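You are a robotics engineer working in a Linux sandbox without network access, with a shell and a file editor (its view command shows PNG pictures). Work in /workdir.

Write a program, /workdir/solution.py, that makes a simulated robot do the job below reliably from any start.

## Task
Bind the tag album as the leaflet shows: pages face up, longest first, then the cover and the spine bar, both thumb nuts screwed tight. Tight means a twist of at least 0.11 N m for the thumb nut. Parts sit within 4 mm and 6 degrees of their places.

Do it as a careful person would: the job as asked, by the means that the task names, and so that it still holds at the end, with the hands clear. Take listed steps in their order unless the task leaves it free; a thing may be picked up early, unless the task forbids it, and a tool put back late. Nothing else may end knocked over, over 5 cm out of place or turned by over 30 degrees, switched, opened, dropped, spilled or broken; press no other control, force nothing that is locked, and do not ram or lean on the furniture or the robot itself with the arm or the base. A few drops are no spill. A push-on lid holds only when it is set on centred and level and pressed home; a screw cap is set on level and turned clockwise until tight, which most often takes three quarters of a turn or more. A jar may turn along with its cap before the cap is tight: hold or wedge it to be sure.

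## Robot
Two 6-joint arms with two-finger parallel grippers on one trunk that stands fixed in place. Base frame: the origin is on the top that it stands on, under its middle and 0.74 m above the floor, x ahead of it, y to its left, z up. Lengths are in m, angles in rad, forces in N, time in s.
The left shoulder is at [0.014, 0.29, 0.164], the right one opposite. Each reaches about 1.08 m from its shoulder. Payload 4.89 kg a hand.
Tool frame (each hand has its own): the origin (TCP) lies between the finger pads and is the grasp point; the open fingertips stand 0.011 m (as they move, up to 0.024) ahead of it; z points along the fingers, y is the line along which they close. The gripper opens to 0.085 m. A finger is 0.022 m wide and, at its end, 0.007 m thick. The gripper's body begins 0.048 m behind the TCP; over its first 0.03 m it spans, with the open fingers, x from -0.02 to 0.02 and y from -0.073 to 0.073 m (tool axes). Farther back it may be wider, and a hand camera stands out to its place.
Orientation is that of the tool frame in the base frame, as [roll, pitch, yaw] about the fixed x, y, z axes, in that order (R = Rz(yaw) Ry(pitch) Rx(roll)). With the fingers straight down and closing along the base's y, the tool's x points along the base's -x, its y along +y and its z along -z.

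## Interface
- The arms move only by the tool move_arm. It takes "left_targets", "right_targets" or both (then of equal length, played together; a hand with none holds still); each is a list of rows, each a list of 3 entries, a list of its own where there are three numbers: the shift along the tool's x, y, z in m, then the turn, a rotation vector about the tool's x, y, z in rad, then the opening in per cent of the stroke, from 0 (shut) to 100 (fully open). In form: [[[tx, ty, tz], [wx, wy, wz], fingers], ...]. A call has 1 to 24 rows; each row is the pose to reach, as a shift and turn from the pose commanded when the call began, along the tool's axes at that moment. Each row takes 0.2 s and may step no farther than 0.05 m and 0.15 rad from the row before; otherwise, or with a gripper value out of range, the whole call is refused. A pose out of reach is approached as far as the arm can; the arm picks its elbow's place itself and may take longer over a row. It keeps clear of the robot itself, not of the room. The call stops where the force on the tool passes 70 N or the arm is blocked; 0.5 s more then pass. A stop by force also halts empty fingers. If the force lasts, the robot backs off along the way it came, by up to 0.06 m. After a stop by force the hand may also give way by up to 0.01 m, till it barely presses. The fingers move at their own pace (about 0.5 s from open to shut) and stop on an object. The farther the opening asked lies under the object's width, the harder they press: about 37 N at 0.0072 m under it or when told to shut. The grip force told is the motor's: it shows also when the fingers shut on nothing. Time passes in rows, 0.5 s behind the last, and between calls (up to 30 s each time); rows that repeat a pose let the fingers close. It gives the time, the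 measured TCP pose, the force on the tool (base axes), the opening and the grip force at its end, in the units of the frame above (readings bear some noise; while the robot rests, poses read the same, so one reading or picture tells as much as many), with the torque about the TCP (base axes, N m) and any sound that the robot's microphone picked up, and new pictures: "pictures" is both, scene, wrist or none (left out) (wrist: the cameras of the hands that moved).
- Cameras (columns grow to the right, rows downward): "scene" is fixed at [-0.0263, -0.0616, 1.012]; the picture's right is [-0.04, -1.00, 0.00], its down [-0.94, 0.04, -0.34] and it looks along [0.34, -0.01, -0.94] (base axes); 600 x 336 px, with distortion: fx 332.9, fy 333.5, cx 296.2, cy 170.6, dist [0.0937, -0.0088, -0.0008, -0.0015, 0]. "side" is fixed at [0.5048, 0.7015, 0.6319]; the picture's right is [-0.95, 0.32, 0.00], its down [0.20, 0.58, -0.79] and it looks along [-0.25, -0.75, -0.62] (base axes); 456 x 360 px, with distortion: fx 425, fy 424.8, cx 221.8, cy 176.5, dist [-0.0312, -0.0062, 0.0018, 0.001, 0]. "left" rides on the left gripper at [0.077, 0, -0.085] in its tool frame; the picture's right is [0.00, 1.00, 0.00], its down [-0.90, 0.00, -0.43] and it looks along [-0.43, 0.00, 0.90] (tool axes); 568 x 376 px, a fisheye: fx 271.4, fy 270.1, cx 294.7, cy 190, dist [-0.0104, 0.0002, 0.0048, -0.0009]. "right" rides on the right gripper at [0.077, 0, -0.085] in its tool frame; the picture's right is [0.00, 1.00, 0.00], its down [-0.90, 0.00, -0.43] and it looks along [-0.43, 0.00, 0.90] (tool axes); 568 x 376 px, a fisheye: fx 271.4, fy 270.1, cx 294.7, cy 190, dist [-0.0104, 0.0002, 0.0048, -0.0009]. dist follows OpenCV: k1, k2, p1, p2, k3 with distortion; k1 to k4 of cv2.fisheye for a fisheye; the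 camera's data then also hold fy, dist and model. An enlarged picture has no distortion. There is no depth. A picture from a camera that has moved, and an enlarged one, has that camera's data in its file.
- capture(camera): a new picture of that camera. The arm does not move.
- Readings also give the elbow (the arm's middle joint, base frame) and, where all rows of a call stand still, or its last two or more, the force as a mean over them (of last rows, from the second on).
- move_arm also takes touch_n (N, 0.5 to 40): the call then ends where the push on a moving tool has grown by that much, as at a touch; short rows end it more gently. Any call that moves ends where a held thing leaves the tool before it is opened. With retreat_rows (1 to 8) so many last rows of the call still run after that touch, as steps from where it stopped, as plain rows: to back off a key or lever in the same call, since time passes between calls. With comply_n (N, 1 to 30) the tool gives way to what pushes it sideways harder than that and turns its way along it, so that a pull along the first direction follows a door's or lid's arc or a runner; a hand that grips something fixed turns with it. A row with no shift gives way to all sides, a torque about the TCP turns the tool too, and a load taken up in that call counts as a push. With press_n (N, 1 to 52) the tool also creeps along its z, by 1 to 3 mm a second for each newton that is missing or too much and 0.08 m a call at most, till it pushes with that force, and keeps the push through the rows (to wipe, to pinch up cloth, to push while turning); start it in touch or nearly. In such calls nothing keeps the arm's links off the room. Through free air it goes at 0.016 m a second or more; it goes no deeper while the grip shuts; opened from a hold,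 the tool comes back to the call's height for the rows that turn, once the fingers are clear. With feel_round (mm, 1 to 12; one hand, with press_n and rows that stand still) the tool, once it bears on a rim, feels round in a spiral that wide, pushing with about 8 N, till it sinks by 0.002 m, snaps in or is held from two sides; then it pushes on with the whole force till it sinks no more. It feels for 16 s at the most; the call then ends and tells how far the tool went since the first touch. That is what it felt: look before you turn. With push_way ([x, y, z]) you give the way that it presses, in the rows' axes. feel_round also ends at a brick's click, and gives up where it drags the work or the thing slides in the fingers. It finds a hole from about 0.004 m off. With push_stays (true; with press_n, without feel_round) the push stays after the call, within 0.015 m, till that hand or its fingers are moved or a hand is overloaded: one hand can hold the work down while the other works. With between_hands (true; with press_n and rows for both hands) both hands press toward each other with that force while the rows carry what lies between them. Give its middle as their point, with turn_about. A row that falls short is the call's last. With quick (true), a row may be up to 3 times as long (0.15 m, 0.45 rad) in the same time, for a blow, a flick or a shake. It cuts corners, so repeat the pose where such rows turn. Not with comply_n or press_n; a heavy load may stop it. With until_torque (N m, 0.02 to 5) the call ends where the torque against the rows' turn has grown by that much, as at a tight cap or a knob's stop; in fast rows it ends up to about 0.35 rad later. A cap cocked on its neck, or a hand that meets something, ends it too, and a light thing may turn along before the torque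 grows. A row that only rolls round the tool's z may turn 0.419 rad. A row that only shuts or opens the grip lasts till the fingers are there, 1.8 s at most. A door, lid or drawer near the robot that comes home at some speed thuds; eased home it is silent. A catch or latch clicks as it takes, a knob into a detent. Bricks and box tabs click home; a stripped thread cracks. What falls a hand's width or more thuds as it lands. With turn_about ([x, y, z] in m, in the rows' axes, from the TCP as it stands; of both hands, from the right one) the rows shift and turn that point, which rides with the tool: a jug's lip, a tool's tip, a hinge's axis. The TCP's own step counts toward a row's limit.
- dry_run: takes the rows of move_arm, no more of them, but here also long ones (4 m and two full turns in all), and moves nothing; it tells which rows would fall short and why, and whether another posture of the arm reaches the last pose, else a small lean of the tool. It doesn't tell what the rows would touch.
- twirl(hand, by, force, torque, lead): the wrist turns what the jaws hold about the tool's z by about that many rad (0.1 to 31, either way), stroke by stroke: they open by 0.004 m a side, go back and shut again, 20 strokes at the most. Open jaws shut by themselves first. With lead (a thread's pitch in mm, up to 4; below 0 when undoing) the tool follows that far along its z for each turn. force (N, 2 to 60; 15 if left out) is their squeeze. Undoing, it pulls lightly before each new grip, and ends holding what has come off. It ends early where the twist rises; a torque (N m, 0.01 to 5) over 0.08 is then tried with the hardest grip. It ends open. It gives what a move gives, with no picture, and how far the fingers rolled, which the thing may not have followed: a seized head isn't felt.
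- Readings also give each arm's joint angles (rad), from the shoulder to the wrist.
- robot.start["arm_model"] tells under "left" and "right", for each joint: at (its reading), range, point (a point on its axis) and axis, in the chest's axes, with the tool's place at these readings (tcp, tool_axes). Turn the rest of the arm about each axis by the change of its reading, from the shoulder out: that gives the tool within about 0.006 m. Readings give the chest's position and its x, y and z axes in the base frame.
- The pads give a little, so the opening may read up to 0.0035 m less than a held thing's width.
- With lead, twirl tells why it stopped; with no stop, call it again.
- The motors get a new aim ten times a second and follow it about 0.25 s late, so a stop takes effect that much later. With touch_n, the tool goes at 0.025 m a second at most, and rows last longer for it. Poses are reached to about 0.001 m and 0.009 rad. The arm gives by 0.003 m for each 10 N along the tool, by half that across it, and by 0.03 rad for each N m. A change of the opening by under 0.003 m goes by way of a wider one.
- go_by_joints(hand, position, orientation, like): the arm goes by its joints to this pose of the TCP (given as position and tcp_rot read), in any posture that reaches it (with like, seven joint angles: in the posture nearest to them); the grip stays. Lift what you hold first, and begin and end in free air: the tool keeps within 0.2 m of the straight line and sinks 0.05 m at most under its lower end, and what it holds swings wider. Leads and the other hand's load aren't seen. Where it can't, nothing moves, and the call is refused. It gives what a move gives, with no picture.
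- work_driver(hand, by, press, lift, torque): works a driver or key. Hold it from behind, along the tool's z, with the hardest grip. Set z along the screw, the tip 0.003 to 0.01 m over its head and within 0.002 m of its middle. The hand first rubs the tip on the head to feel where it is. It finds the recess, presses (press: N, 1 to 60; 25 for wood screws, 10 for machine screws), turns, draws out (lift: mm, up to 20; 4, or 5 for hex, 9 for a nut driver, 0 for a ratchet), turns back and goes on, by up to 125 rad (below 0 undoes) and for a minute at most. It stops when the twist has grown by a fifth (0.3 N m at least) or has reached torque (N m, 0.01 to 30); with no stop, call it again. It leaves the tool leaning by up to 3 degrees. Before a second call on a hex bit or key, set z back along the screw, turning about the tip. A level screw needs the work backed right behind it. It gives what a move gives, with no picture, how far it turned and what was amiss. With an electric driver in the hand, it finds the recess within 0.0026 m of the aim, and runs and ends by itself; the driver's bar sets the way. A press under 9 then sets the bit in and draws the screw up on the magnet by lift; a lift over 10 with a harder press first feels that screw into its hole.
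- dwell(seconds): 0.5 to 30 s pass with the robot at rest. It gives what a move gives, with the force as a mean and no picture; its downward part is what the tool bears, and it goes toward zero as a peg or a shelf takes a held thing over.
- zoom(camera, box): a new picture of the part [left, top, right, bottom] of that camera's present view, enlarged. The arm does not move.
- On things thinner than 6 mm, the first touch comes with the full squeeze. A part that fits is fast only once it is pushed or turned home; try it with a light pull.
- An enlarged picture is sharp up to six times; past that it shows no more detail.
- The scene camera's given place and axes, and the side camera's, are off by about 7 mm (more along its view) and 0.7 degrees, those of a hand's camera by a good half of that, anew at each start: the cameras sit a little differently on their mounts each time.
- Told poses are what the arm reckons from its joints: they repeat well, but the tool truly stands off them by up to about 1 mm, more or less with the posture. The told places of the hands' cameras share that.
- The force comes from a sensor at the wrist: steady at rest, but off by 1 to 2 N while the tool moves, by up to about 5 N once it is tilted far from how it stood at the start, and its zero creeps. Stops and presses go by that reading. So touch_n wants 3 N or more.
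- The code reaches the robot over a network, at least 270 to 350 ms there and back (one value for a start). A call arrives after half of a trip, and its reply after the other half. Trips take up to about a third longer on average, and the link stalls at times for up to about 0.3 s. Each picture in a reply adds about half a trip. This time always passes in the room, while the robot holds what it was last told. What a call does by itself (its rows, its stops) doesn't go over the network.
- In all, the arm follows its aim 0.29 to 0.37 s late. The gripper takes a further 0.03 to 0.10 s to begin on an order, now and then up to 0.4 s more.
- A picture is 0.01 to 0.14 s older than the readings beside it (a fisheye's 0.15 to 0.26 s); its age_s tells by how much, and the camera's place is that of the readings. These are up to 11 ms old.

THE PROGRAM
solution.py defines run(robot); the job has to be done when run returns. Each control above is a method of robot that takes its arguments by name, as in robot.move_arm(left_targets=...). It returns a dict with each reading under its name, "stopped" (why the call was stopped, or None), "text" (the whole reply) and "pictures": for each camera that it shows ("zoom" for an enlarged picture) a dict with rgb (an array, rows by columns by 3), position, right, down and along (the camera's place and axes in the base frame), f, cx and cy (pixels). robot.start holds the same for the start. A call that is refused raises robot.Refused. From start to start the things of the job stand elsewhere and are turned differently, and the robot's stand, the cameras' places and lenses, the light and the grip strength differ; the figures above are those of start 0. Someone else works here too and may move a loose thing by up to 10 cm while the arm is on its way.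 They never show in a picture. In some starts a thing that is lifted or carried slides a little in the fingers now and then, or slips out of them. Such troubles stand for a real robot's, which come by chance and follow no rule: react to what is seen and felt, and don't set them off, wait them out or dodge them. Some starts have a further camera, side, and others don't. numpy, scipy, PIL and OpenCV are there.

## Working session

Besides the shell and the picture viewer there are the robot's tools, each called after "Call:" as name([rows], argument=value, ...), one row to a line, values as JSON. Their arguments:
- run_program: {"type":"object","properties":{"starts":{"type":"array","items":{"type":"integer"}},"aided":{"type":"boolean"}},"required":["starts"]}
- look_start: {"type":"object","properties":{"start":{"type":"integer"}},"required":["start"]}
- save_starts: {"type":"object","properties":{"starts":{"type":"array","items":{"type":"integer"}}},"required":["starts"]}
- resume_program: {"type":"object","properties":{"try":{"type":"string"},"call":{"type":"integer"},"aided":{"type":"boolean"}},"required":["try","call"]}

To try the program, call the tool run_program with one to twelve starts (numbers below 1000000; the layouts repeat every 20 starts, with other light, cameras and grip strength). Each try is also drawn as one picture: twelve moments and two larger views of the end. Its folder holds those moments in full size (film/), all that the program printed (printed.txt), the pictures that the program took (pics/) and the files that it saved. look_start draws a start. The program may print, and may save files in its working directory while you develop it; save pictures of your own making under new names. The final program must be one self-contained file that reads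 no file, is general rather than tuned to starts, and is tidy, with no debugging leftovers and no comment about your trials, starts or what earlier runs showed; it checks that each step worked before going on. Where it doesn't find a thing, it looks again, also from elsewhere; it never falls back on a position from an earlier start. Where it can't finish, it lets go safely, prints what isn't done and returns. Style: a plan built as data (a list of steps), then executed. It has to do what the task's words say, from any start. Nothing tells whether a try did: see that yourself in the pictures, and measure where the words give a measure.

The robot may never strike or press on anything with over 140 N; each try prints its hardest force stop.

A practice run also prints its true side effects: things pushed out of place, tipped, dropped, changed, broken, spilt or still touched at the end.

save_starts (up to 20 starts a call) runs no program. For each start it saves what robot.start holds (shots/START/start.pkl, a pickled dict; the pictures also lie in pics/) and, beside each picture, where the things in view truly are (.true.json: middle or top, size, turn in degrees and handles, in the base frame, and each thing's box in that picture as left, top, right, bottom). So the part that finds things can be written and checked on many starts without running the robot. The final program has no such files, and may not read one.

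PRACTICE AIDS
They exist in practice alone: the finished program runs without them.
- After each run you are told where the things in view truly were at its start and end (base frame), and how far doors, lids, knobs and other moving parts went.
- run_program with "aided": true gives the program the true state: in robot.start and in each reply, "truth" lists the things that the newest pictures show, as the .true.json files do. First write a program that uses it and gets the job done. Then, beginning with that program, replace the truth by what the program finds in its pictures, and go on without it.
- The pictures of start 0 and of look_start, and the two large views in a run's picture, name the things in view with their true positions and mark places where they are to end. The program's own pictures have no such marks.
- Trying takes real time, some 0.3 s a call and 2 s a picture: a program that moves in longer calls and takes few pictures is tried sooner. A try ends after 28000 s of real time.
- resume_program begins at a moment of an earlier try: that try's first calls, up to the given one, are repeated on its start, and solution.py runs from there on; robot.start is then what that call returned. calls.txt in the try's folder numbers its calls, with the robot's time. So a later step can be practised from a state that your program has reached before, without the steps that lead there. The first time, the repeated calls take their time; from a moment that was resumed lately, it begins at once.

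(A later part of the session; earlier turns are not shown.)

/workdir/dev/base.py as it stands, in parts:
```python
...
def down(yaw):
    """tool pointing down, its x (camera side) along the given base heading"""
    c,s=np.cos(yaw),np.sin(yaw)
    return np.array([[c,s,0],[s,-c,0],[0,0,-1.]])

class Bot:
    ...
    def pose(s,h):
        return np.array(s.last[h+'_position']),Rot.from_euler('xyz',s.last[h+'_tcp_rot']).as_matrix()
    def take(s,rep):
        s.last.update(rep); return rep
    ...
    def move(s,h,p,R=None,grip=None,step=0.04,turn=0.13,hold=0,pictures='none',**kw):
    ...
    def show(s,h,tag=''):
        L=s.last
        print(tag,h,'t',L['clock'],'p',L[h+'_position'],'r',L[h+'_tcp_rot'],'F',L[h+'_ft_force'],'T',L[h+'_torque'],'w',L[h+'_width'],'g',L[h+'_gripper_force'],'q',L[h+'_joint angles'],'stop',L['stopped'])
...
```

Call:
run_program(starts=[0], aided=true)

```text
start 0: the program ran to its end; ended at 26 s after 22 calls; force stops 0; side effects: none; picture: runs/003_start0/film.png
truly, at the start (base frame, m): album page middle [0.205, -0.17, 0.019], turned -90.0 degrees; album page middle [0.305, 0.26, 0.019], turned -90.0 degrees; album page middle [0.405, -0.17, 0.019], turned -90.0 degrees; album page middle [0.205, 0.26, 0.019], turned -90.0 degrees; album page middle [0.305, -0.17, 0.019], turned -90.0 degrees; album page middle [0.405, 0.26, 0.019], turned -90.0 degrees; album cover middle [0.39, 0.045, 0.019], turned -90.0 degrees; spine bar middle [0.195, 0.095, 0.019], turned 0.0 degrees; thumb nut middle [0.057, 0.08, 0.007], turned 95.0 degrees; thumb nut middle [0.221, -0.05, 0.015], turned 7.0 degrees; tag album leaflet middle [0.57, 0.045, 0.133], turned -90.0 degrees; orange paper pad middle [0.585, -0.47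, 0.013], turned -89.0 degrees; green paper pad middle [0.585, -0.3, 0.008], turned -89.0 degrees; white paper pad middle [0.585, 0.39, 0.015], turned -91.0 degrees; tag album board middle [0.305, 0.045, 0.009], turned -90.0 degrees; album back middle [0.275, 0.045, 0.031], turned -90.0 degrees
truly, at the end (base frame, m): album page middle [0.205, -0.17, 0.019], turned -90.0 degrees; album page middle [0.305, 0.26, 0.019], turned -90.0 degrees; album page middle [0.405, -0.17, 0.019], turned -90.0 degrees; album page middle [0.205, 0.26, 0.019], turned -90.0 degrees; album page middle [0.305, -0.17, 0.019], turned -90.0 degrees; album page middle [0.405, 0.26, 0.019], turned -90.0 degrees; album cover middle [0.39, 0.045, 0.019], turned -90.0 degrees; spine bar middle [0.195, 0.095, 0.019], turned 0.0 degrees; thumb nut middle [0.057, 0.08, 0.007], turned 95.0 degrees; thumb nut middle [0.221, -0.05, 0.015], turned 7.0 degrees; album back middle [0.275, 0.045, 0.031], turned -90.0 degrees; tag album board middle [0.305, 0.045, 0.009], turned -90.0 degrees; orange paper pad middle [0.585, -0.47, 0.013], turned -89.0 degrees; green paper pad middle [0.585, -0.3, 0.008], turned -89.0 degrees; tag album leaflet middle [0.57, 0.045, 0.133], turned -90.0 degrees
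 1.468, 1.571, 0.34] stop None
 left t 5.4 p [0.4004, 0.05, 0.3508] r [3.142, 0.004, -3.141] F [-0.3, 0.4, 0.8] T [-0.05, -0.04, 0.01] w 0.0853 g 0.0 q [0.559, -0.019, 0.0, 1.58, 1.564, 1.573, 0.559] stop None
 left t 7.2 p [0.3789, 0.0454, 0.2497] r [3.137, 0.496, -3.14] F [0.0, 0.4, 0.5] T [0.02, 0.0, -0.02] w 0.0853 g 0.0 q [0.756, -0.106, 0.0, 2.098, 2.363, 1.906, 0.693] stop None
clock: 7.2
left_position: [0.3789, 0.0454, 0.2497]
left_tcp_rot: [3.137, 0.496, -3.14]
left_ft_force: [0.0, 0.4, 0.5]
left_torque: [0.02, 0.0, -0.02]
left_width: 0.0853
left_gripper_force: 0.0
left_joint angles: [0.756, -0.106, 0.0, 2.098, 2.363, 1.906, 0.693]
left_elbow: [0.0218, 0.446, 0.587]
right_position: [0.5052, -0.4136, 0.3174]
right_tcp_rot: [-3.14, 0.0, -3.14]
right_ft_force: [-0.3, -0.3, 0.0]
right_torque: [0.06, -0.05, 0.01]
right_width: 0.0853
right_gripper_force: 0.0
right_joint angles: [-0.291, -0.157, 0.0, 1.791, 1.634, 1.571, -0.291]
right_elbow: [-0.0021, -0.394, 0.584]
left joints allow a turn about the tool's z of: [3.665, -2.269]
chest position: [0.0001, 0.0001, 0.164]
chest axes: [[1.0, 0.0, 0.0], [0.0, 1.0, 0.0], [0.0, 0.0, 1.0]]
{'position': array([0.2712, 0.0451, 0.2881]), 'right': array([-0.0033,  1.    ,  0.0053]), 'down': array([ 0.5892, -0.0024,  0.808 ]), 'along': array([ 0.808 ,  0.0058, -0.5892]), 'f': 577.6, 'cx': -11.6, 'cy': 357.2, 'age_s': 0.243, 'rgb': (568, 568, 3)}
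 left t 12.4 p [0.275, 0.0599, 0.2003] r [-3.135, 0.004, 3.138] F [0.7, 0.2, 1.0] T [-0.02, 0.11, -0.01] w 0.0853 g 0.0 q [0.705, -0.166, 0.0, 2.107, 1.948, 1.567, 0.703] stop None
 left t 16.1 p [0.2753, 0.0598, 0.1201] r [-3.136, -0.004, 1.571] F [-0.4, 0.1, 0.5] T [-0.02, -0.05, 0.01] w 0.0853 g 0.0 q [0.707, -0.051, 0.0, 2.234, 2.178, 1.569, -0.864] stop None
 left t 18.4 p [0.2749, 0.0605, 0.0802] r [3.14, 0.003, 1.573] F [-0.1, -0.3, 0.9] T [0.05, -0.01, 0.01] w 0.0853 g 0.0 q [0.705, 0.021, 0.0, 2.3, 2.323, 1.569, -0.864] stop None
 left t 20.9 p [0.2202, -0.0499, 0.0796] r [-3.14, -0.005, 1.572] F [-0.2, -0.2, 0.5] T [0.03, -0.01, 0.01] w 0.0853 g 0.0 q [0.97, 0.201, 0.0, 2.089, 2.285, 1.573, -0.599] stop None
 left t 22.3 p [0.2214, -0.0503, 0.0496] r [3.14, 0.002, 1.566] F [0.6, -0.5, 0.8] T [0.06, 0.08, 0.02] w 0.0853 g 0.1 q [0.967, 0.257, 0.0, 2.124, 2.382, 1.571, -0.609] stop None
 left t 25.9 p [0.1946, 0.0958, 0.0509] r [-3.134, -0.007, 1.572] F [-0.2, -0.3, 0.8] T [0.03, -0.03, 0.01] w 0.0853 g 0.1 q [0.785, -0.077, 0.0, 2.494, 2.409, 1.571, -0.782] stop None
```

```bash
cd /workdir; ls -R runs/003_start0 | head -80; head -c 2500 runs/003_start0/printed.txt; cat runs/003_start0/calls.txt | cut -c1-200
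```

```text
runs/003_start0:
calls.txt
film
film.png
pics
printed.txt
solution.py

runs/003_start0/film:
00_0s.png
01_0s.png
02_5s.png
03_5s.png
04_10s.png
05_10s.png
06_16s.png
07_16s.png
08_22s.png
09_22s.png
10_26s.png
11_26s.png

runs/003_start0/pics:
000_left.json
000_left.png
000_right.json
000_right.png
000_scene.json
000_scene.png
000_side.json
000_side.png
001_zoom.json
001_zoom.png
002_zoom.json
002_zoom.png
003_zoom.json
003_zoom.png
007_left.json
007_left.png
008_zoom.json
008_zoom.png
009_zoom.json
009_zoom.png
010_zoom.json
010_zoom.png
011_zoom.json
011_zoom.png
012_zoom.json
012_zoom.png
013_zoom.json
013_zoom.png
015_left.json
015_left.png
016_left.json
016_left.png
016_scene.json
016_scene.png
017_zoom.json
017_zoom.png
018_left.json
018_left.png
019_zoom.json
019_zoom.png
020_left.json
020_left.png
021_left.json
021_left.png
023_zoom.json
023_zoom.png
025_left.json
025_left.png
['Refused', 'start']
3.07 times; it has an f, cx and cy of its own
{'position': array([-0.0263, -0.0616,  1.012 ]), 'right': array([-0.04  , -0.9992,  0.    ]), 'down': array([-0.9383,  0.0376, -0.3439]), 'along': array([ 0.3436, -0.0138, -0.939 ]), 'f': 1022.8, 'cx': 438.7, 'cy': 408.9, 'age_s': 0.031, 'rgb': (332, 600, 3)}
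 left t 3.0 p [0.6432, 0.0719, 0.35] r [3.141, 0.002, -3.141] F [-0.2, 0.2, 0.4] T [-0.03, -0.03, 0.0] w 0.0853 g 0.1 q [0.34, 0.428, 0.0, 1.038, 1.468, 1.571, 0.34] stop None
 left t 5.4 p [0.4004, 0.05, 0.3508] r [3.142, 0.004, -3.141] F [-0.3, 0.4, 0.8] T [-0.05, -0.04, 0.01] w 0.0853 g 0.0 q [0.559, -0.019, 0.0, 1.58, 1.564, 1.573, 0.559] stop None
 left t 7.2 p [0.3789, 0.0454, 0.2497] r [3.137, 0.496, -3.14] F [0.0, 0.4, 0.5] T [0.02, 0.0, -0.02] w 0.0853 g 0.0 q [0.756, -0.106, 0.0, 2.098, 2.363, 1.906, 0.693] stop None
clock: 7.2
left_position: [0.3789, 0.0454, 0.2497]
left_tcp_rot: [3.137, 0.496, -3.14]
left_ft_force: [0.0, 0.4, 0.5]
left_torque: [0.02, 0.0, -0.02]
left_width: 0.0853
left_gripper_force: 0.0
left_joint angles: [0.756, -0.106, 0.0, 2.098, 2.363, 1.906, 0.693]
left_elbow: [0.0218, 0.446, 0.587]
right_position: [0.5052, -0.4136, 0.3174]
right_tcp_rot: [-3.14, 0.0, -3.14]
right_ft_force: [-0.3, -0.3, 0.0]
right_torque: [0.06, -0.05, 0.01]
right_width: 0.0853
right_gripper_force: 0.0
right_joint angles: [-0.291, -0.157, 0.0, 1.791, 1.634, 1.571, -0.291]
right_elbow: [-0.0021, -0.394, 0.584]
left joints allow a turn about the tool's z of: [3.665, -2.269]
chest position: [0.0001, 0.0001, 0.164]
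chest axes: [[1.0, 0.0, 0.0], [0.0, 1.0, 0.0], [0.0, 0.0, 1.0]]
{'position': array([0.2712, 0.0451, 0.2881]), 'right': array([-0.0033,  1.    ,  0.0053]), 'down': array([ 0.5892, -0.0024,  0.808 ]), 'along': array([ 0.808 ,  0.0058, -0.5892]), 'f': 577.6, 'cx': -11.6, 'cy': 357.2, 'age_s': 0.243, 'rgb': (568, 568, 3)}
 left t 12.4 p [0.275, 0.0599, 0.2003] r [-3.135, 0.004, 3.138] F [0.7, 0.2, 1.0] T [-0.02, 0.11, -0.01] w 0.0853 g 0.0 q [0.705, -0.166, 0.0, 2.107, 1.948, 1.567, 0.703] stop None
 left t 16.1 p [0.2753, 0.0598, 0.1201] r [-3.136, -0.004, 1.571] F [-0.4, 0.1, 0.5] T [-0.02, -0.05, 0.01] w 0.0853 g 0.0 q [0.707, -0.051, 0.0, 2.234, 2.178, 1.569, -0.864] stop None
 left t 18.4 p [0.2749, 0.0605, 0.0802] r [3.14, 0.003, 1.573] F [-0.1, -0.3, 0.9] T [0.05, -0.01, 0.01] w 0.0853 g 0.0 q [0.705, 0.021, 0.0, 2.3, 2.323, 1.569, -0.864] stop None
 left t 20.9 p [0.2202, -0.0499, 0.0796] r [-3.14, -0.005, 1.572] F [-0.2, -1 0.2 s zoom
2 0.8 s zoom
3 1.3 s zoom
4 3.0 s move_arm
5 5.4 s move_arm
6 7.2 s move_arm
7 7.7 s zoom
8 8.2 s zoom
9 8.8 s zoom
10 9.3 s zoom
11 9.8 s zoom
12 10.4 s zoom
13 12.4 s move_arm
14 16.1 s move_arm
15 16.8 s zoom
16 18.4 s move_arm
17 18.9 s zoom
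18 20.9 s move_arm
19 22.3 s move_arm
20 22.8 s zoom
21 24.7 s move_arm
22 25.9 s move_arm
```

View /workdir/runs/003_start0/film.png

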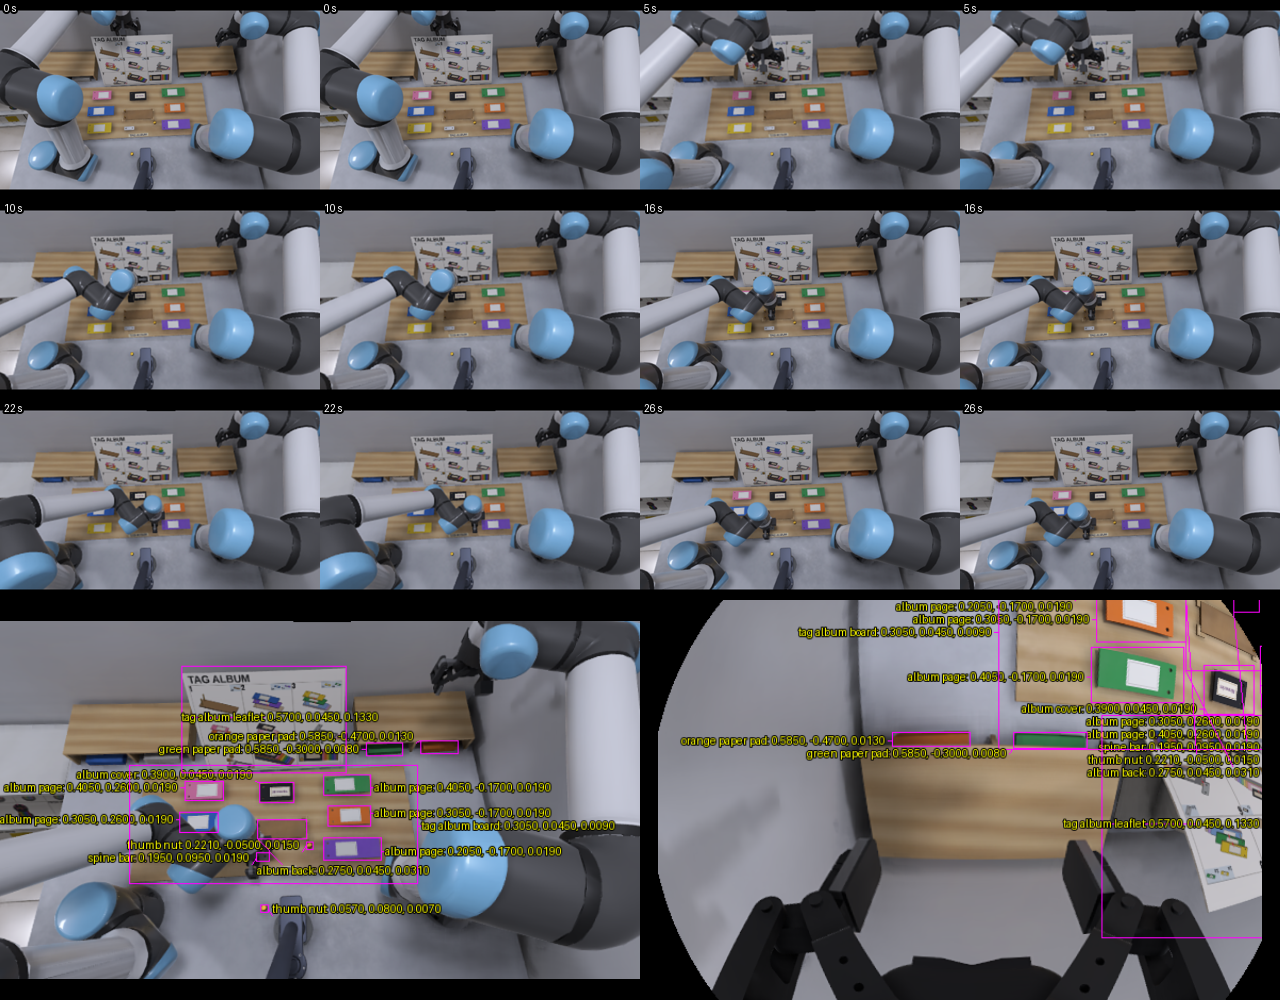

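```bash
cd /workdir; cat > dev/mont.py <<'EOF'
import sys,cv2,numpy as np,os
def mont(files,out,cols=3,w=600):
    ims=[]
    for f in files:
        im=cv2.imread(f) if isinstance(f,str) else f
        h=int(im.shape[0]*w/im.shape[1]); im=cv2.resize(im,(w,h),interpolation=cv2.INTER_CUBIC if w>im.shape[1] else cv2.INTER_AREA)
        if isinstance(f,str): cv2.putText(im,os.path.basename(f)[:-4],(4,16),0,0.55,(0,0,255),2)
        ims.append(im)
    rows=[]
    for i in range(0,len(ims),cols):
        r=ims[i:i+cols]; H=max(x.shape[0] for x in r)
        r=[np.pad(x,((0,H-x.shape[0]),(0,0),(0,0))) for x in r]+[np.zeros((H,w,3),np.uint8)]*(cols-len(r))
        rows.append(np.hstack(r))
    cv2.imwrite(out,np.vstack(rows))
if __name__=='__main__':
    mont(sys.argv[4:],sys.argv[1],int(sys.argv[2]),int(sys.argv[3]))
EOF
cd runs/003_start0/pics; python3 /workdir/dev/mont.py /tmp/a.png 3 600 001_zoom.png 002_zoom.png 003_zoom.png 007_left.png 008_zoom.png 009_zoom.png 010_zoom.png 011_zoom.png 012_zoom.png;  python3 /workdir/dev/mont.py /tmp/b.png 3 600 015_left.png 016_left.png 017_zoom.png 018_left.png 019_zoom.png 020_left.png 021_left.png 023_zoom.png 025_left.png
```

```text
(no output)
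```

View /tmp/a.png

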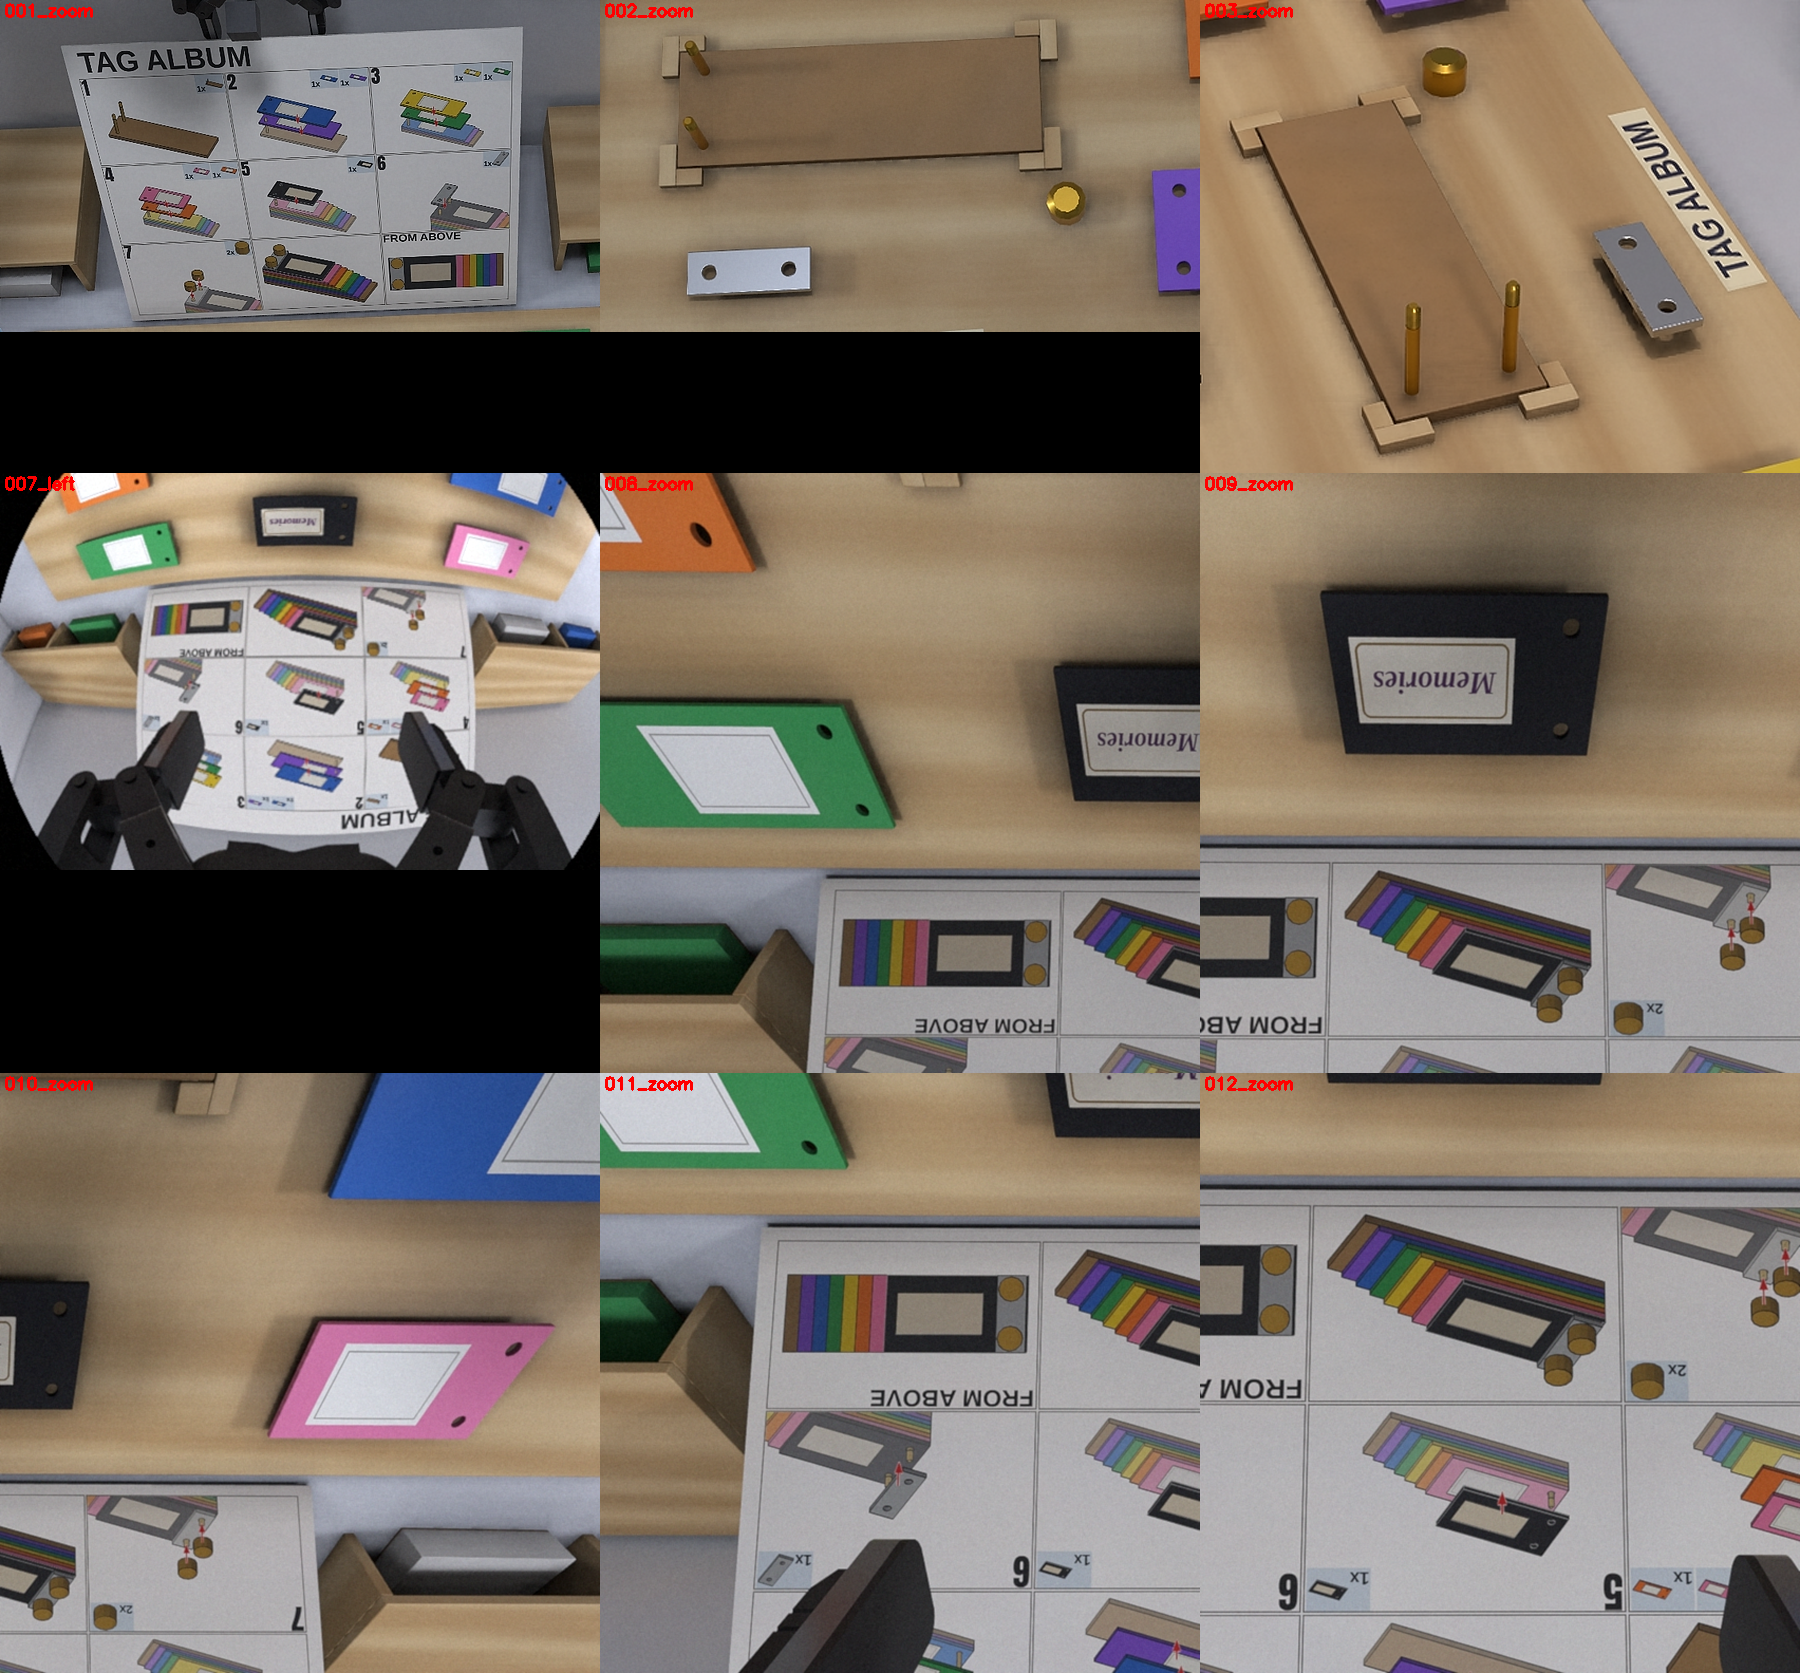

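View /tmp/b.png

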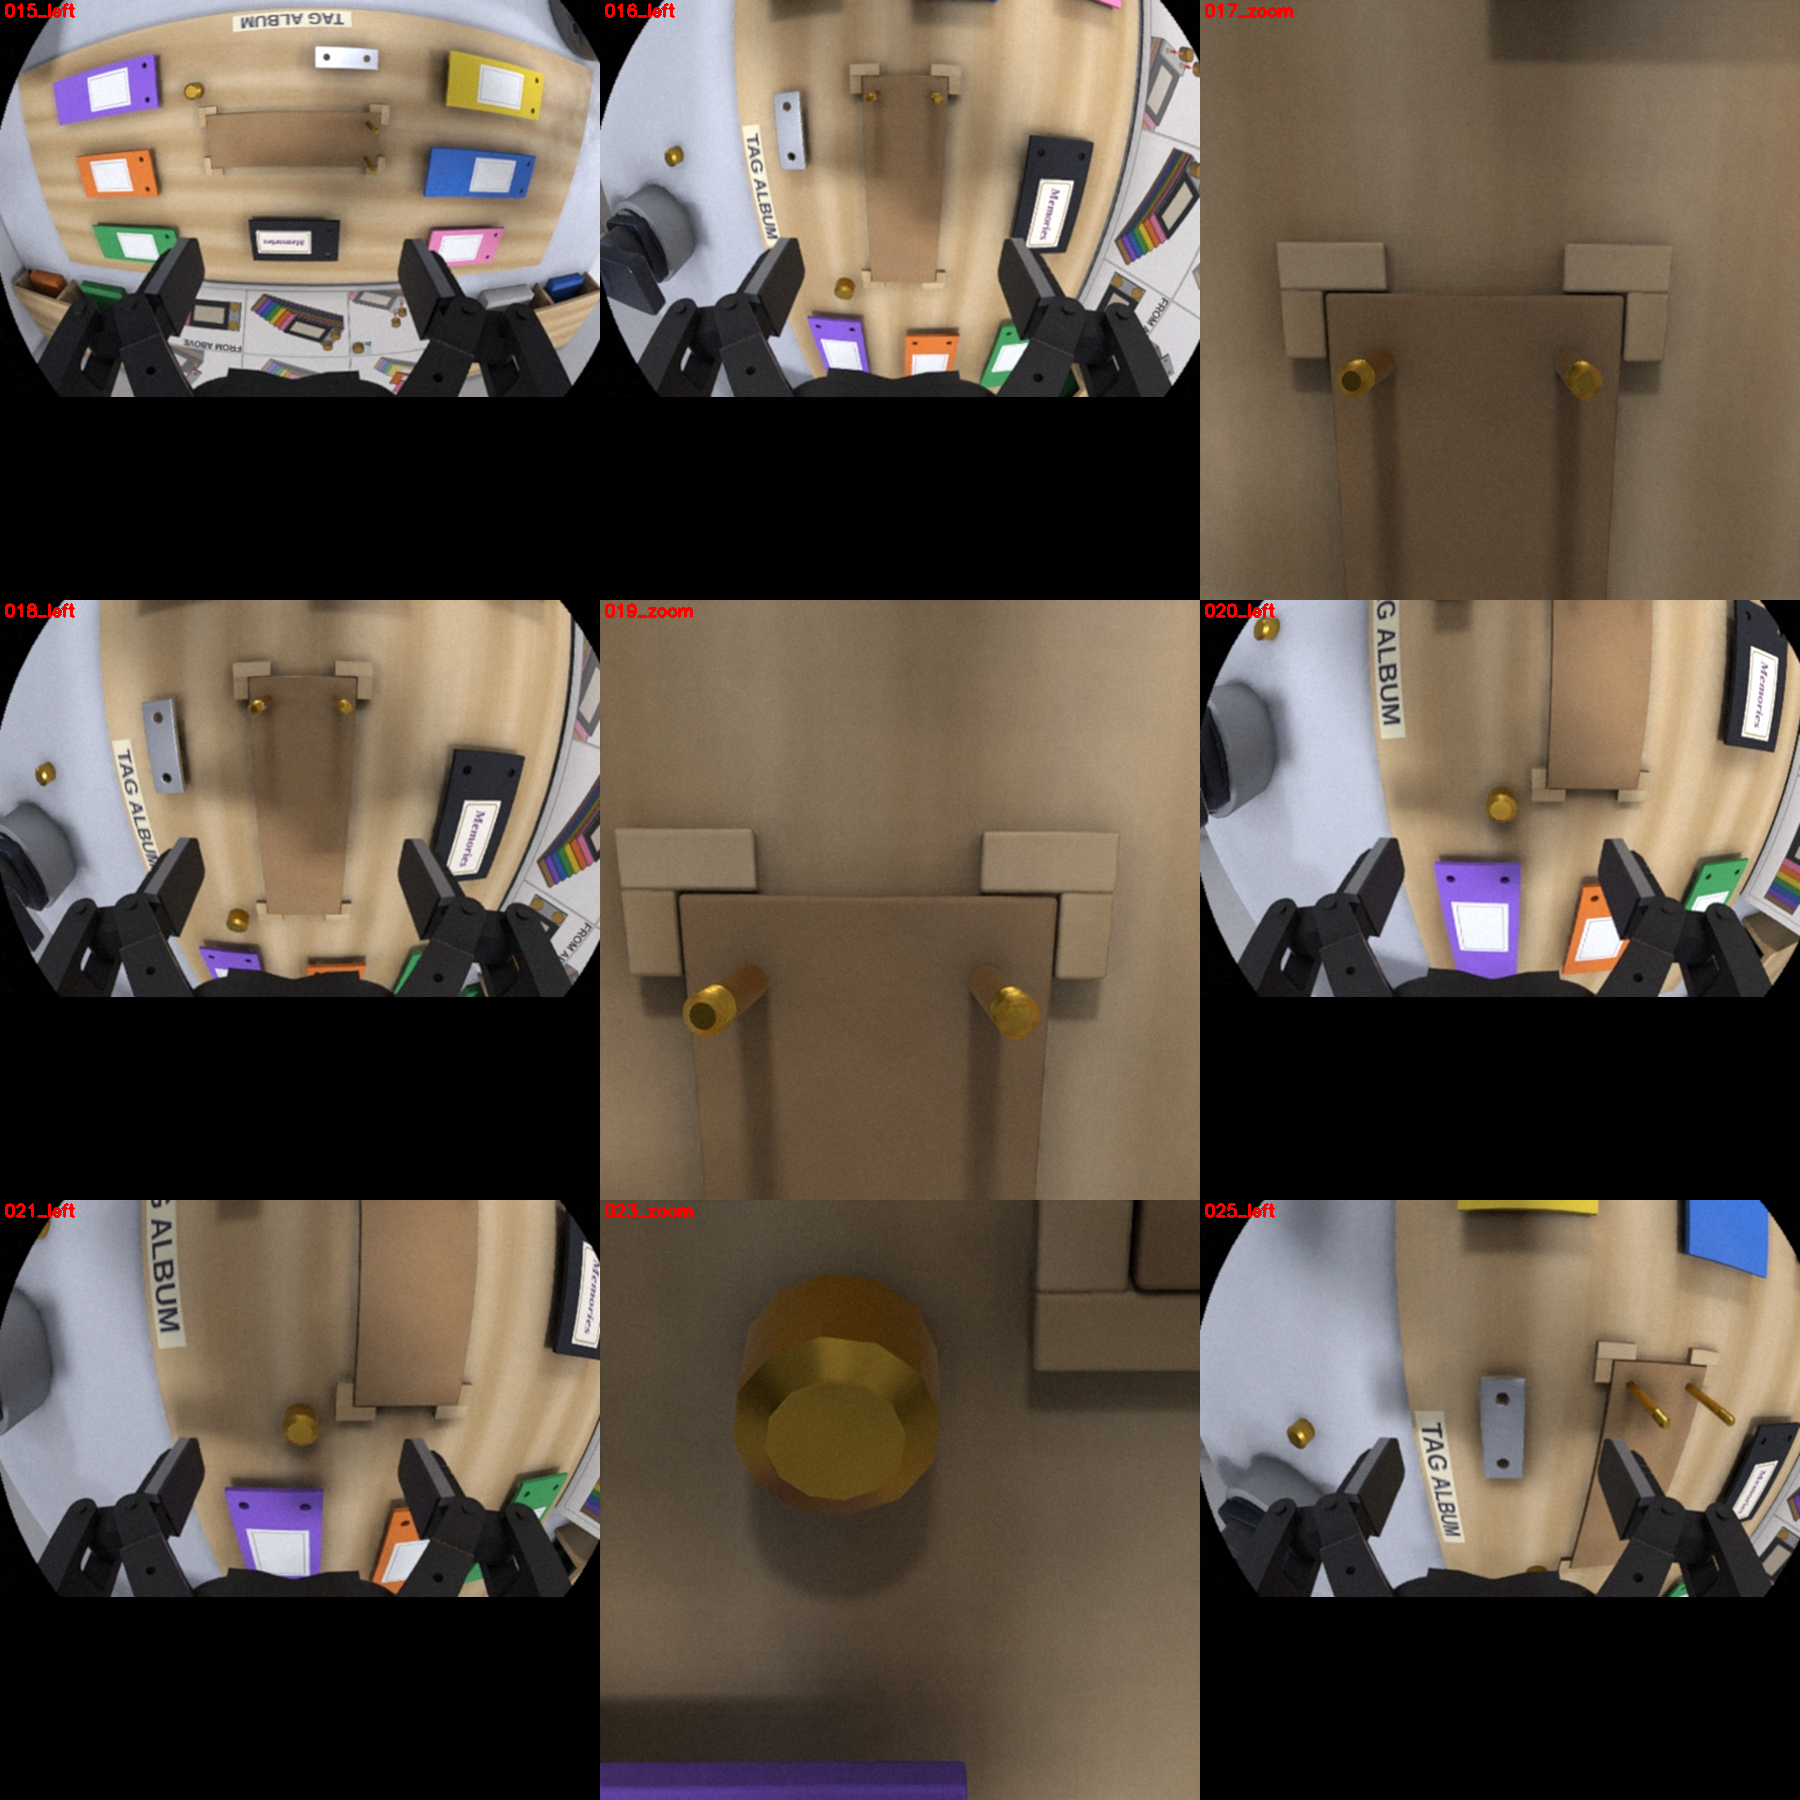

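```bash
cd /workdir; cat > dev/cam.py <<'EOF'
import json,numpy as np,cv2
def load(path):
    d=json.load(open(path+'.json')); d={k:(np.array(v) if isinstance(v,list) else v) for k,v in d.items()}
    d['rgb']=cv2.imread(path+'.png')[...,::-1].copy(); return d
def project(p,X):
    M=np.array([p['right'],p['down'],p['along']]); c=(np.asarray(X,float)-p['position'])@M.T
    x,y=c[...,0]/c[...,2],c[...,1]/c[...,2]
    m=p.get('model')
    if m=='fisheye':
        k=p['dist']; r=np.hypot(c[...,0],c[...,1])+1e-12; t=np.arctan2(r,c[...,2]); td=t*(1+k[0]*t**2+k[1]*t**4+k[2]*t**6+k[3]*t**8)
        x,y=c[...,0]*td/r,c[...,1]*td/r
    elif m=='radial':
        k1,k2,p1,p2,k3=p['dist']; r2=x*x+y*y; g=1+k1*r2+k2*r2**2+k3*r2**3
        x,y=x*g+2*p1*x*y+p2*(r2+2*x*x),y*g+p1*(r2+2*y*y)+2*p2*x*y
    return np.stack([p['cx']+p['f']*x,p['cy']+p.get('fy',p['f'])*y],-1)
def ortho(p,c,half,z,res):
    xs=np.arange(-half[0],half[0],res); ys=np.arange(-half[1],half[1],res)
    X=np.stack(np.broadcast_arrays(c[0]+xs[None,:],c[1]-ys[:,None],z),-1)
    uv=project(p,X).astype(np.float32)
    return cv2.remap(p['rgb'],uv[...,0],uv[...,1],cv2.INTER_CUBIC)
EOF
cat runs/003_start0/pics/019_zoom.json; echo; cat runs/003_start0/pics/018_left.json; echo; cat runs/003_start0/pics/002_zoom.json; echo; cat runs/003_start0/pics/003_zoom.json; echo; cat runs/003_start0/pics/023_zoom.json; echo; cat runs/003_start0/pics/009_zoom.json; python3 -c "
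import sys; sys.path.insert(0,'dev')
from cam import *; from mont import mont
P='runs/003_start0/pics/'
def grid(im,res=0.0001):
    im=im[...,::-1].copy()
    for k in range(0,im.shape[0],50): cv2.line(im,(0,k),(im.shape[1],k),(255,255,0),1)
    for k in range(0,im.shape[1],50): cv2.line(im,(k,0),(k,im.shape[0]),(255,255,0),1)
    return im
a=grid(ortho(load(P+'019_zoom'),(0.275,0.115),(0.04,0.03),0.054,0.0001))
b=grid(ortho(load(P+'019_zoom'),(0.275,0.115),(0.04,0.03),0.012,0.0001))
c=grid(ortho(load(P+'009_zoom'),(0.39,0.075),(0.04,0.03),0.021,0.0001))
d=grid(ortho(load(P+'002_zoom'),(0.195,0.095),(0.04,0.03),0.021,0.0001))
mont([a,b,c,d],'/tmp/a.png',2,800)
"
```

```text
{"position": [0.2744, 0.1381, 0.1648], "right": [1.0, 0.0026, 0.0016], "down": [0.0017, -0.9012, 0.4333], "along": [0.0025, -0.4333, -0.9012], "f": 872.4, "cx": 282.5, "cy": 686.9, "age_s": 0.256}
{"position": [0.2745, 0.138, 0.1647], "right": [1.0, 0.0025, 0.0008], "down": [0.0019, -0.9015, 0.4327], "along": [0.0018, -0.4327, -0.9015], "f": 271.4, "cx": 294.7, "cy": 190.0, "fy": 270.1, "dist": [-0.0104, 0.0002, 0.0048, -0.0009], "model": "fisheye", "age_s": 0.227}
{"position": [-0.0263, -0.0616, 1.012], "right": [-0.04, -0.9992, 0.0], "down": [-0.9383, 0.0376, -0.3439], "along": [0.3436, -0.0138, -0.939], "f": 2219.7, "cx": 506.6, "cy": -62.4, "age_s": 0.039}
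{"position": [0.5048, 0.7015, 0.6319], "right": [-0.9481, 0.3181, 0.0], "down": [0.196, 0.5842, -0.7876], "along": [-0.2505, -0.7467, -0.6162], "f": 1908.1, "cx": 146.3, "cy": 74.2, "age_s": 0.026}
{"position": [0.222, 0.0265, 0.1346], "right": [1.0, -0.0048, 0.0001], "down": [-0.0043, -0.9027, 0.4303], "along": [-0.002, -0.4303, -0.9027], "f": 1462.7, "cx": 282.0, "cy": 54.9, "age_s": 0.254}
{"position": [0.2712, 0.0451, 0.2881], "right": [-0.0032, 1.0, 0.0054], "down": [0.5892, -0.0024, 0.808], "along": [0.808, 0.0058, -0.5892], "f": 624.2, "cx": 266.9, "cy": 574.5, "age_s": 0.236}
```

View /tmp/a.png

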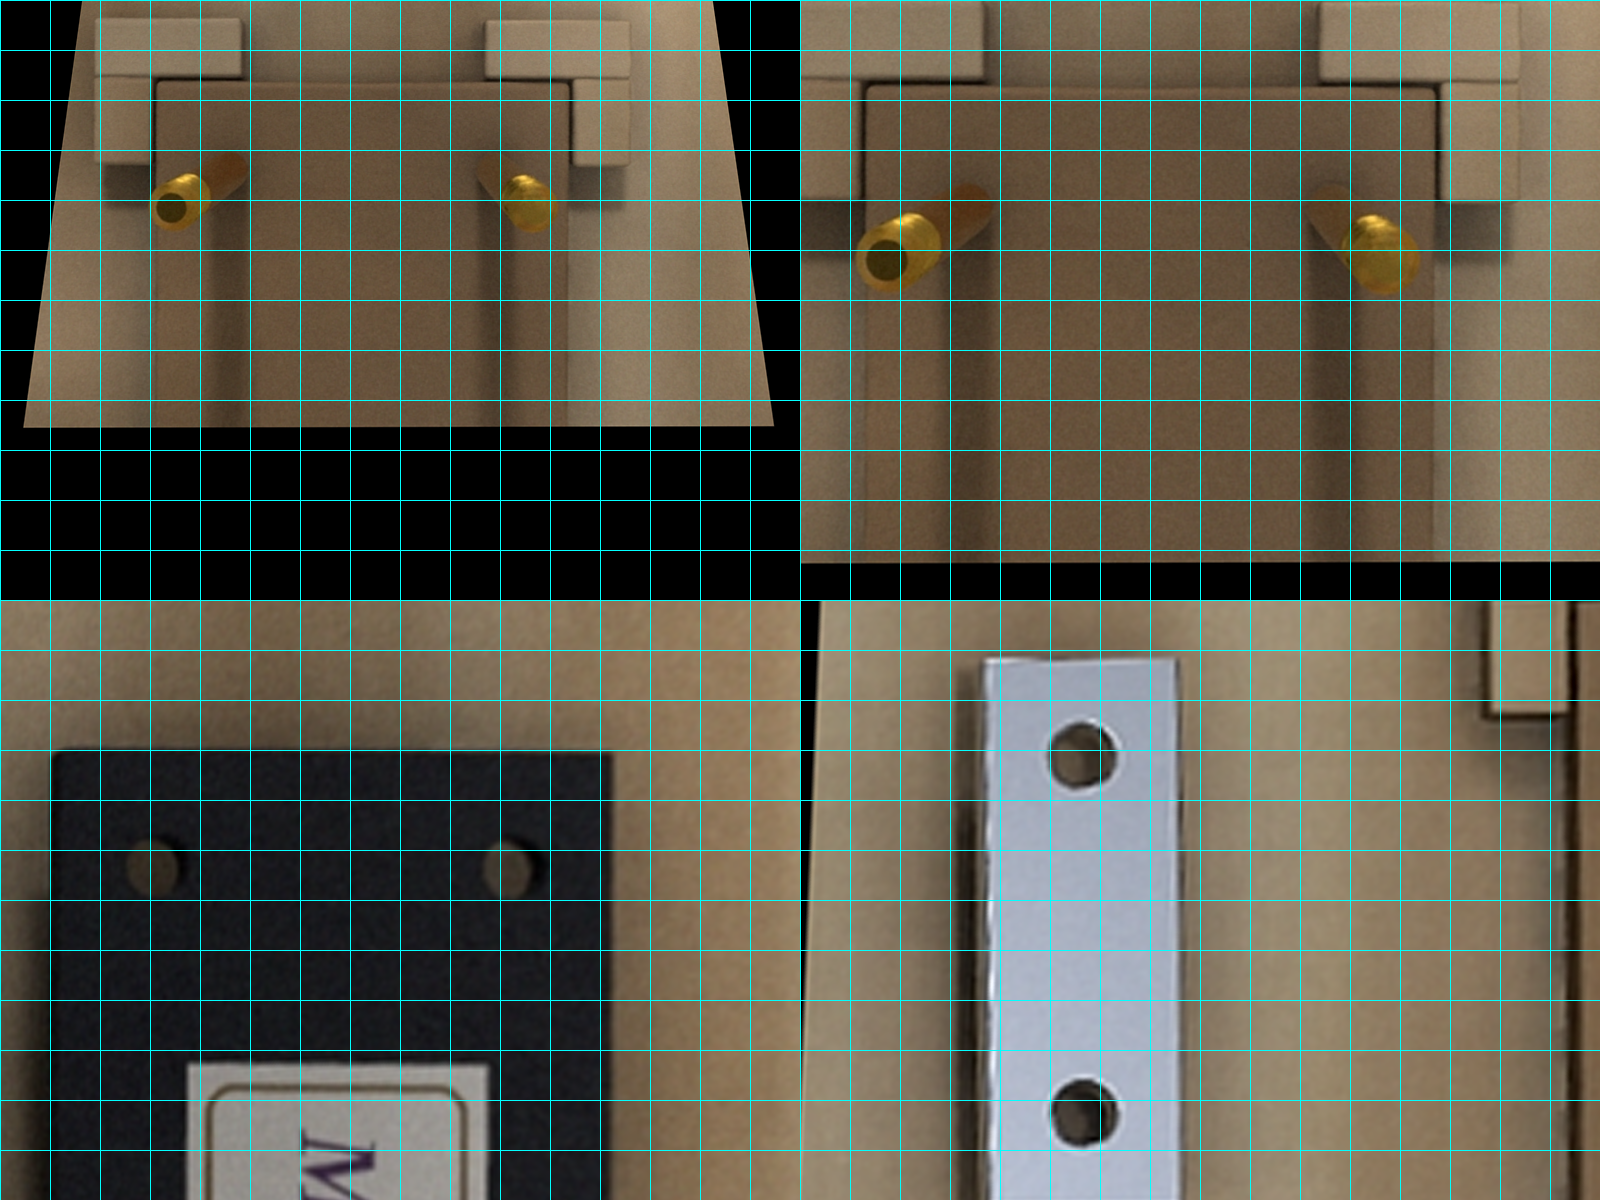

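```bash
cd /workdir; cat dev/base.py > solution.py; cat >> solution.py <<'EOF'

def settle(b,h,p,R,n=3):
    for k in range(n):
        q,Q=b.pose(h)
        e=np.linalg.norm(q-p); a=np.linalg.norm(Rot.from_matrix(Q.T@R).as_rotvec())
        print('   err',np.round((q-p)*1e3,2),np.round(Rot.from_matrix(Q.T@R).as_rotvec()*1e3,1))
        if e<0.00025 and a<0.003: break
        b.move(h,p,R,hold=1)

def run(robot):
    b=Bot(robot)
    T=robot.start['truth']
    p,R=b.pose('left')
    b.move('left',[p[0],p[1],0.35]); b.move('left',[0.42,0.5,0.35]); b.show('left')
    h='right'
    p,R=b.pose(h)
    b.move(h,[p[0],p[1],0.35]); b.move(h,[0.3,-0.1,0.3]); 
    D=down(np.pi/2)
    b.move(h,[0.34,-0.05,0.06],D); b.show(h)
    for g in (100,80,66,45,31,21,0):
        b.move(h,[0.34,-0.05,0.04],D,grip=g,hold=3)
        r=b.move(h,[0.34,-0.05,0.012],D,step=0.002,touch_n=3); b.show(h,f'touch {g}')
        if g==100: print(r['text'])
        r=b.take(robot.dwell(seconds=0.5)); b.show(h,'  dwell')
    b.move(h,[0.34,-0.05,0.08],D,grip=85)
    for x,y in [(0.057,0.08),(0.089,0.009),(0.087,0.062),(0.205,0.31),(0.455,0.31),(0.205,-0.22)]:
      for yaw in (0,np.pi/2,np.pi,-np.pi/2):
        p0,R0=b.pose(h)
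        rows=[[list(R0.T@(np.array([x,y,z])-p0)),list(Rot.from_matrix(R0.T@down(yaw)).as_rotvec()),50] for z in (0.15,0.025)]
        r=robot.dry_run(right_targets=rows); print(x,y,yaw,{k:v for k,v in r.items() if k!='pictures'})
EOF
```

```text
(no output)
```

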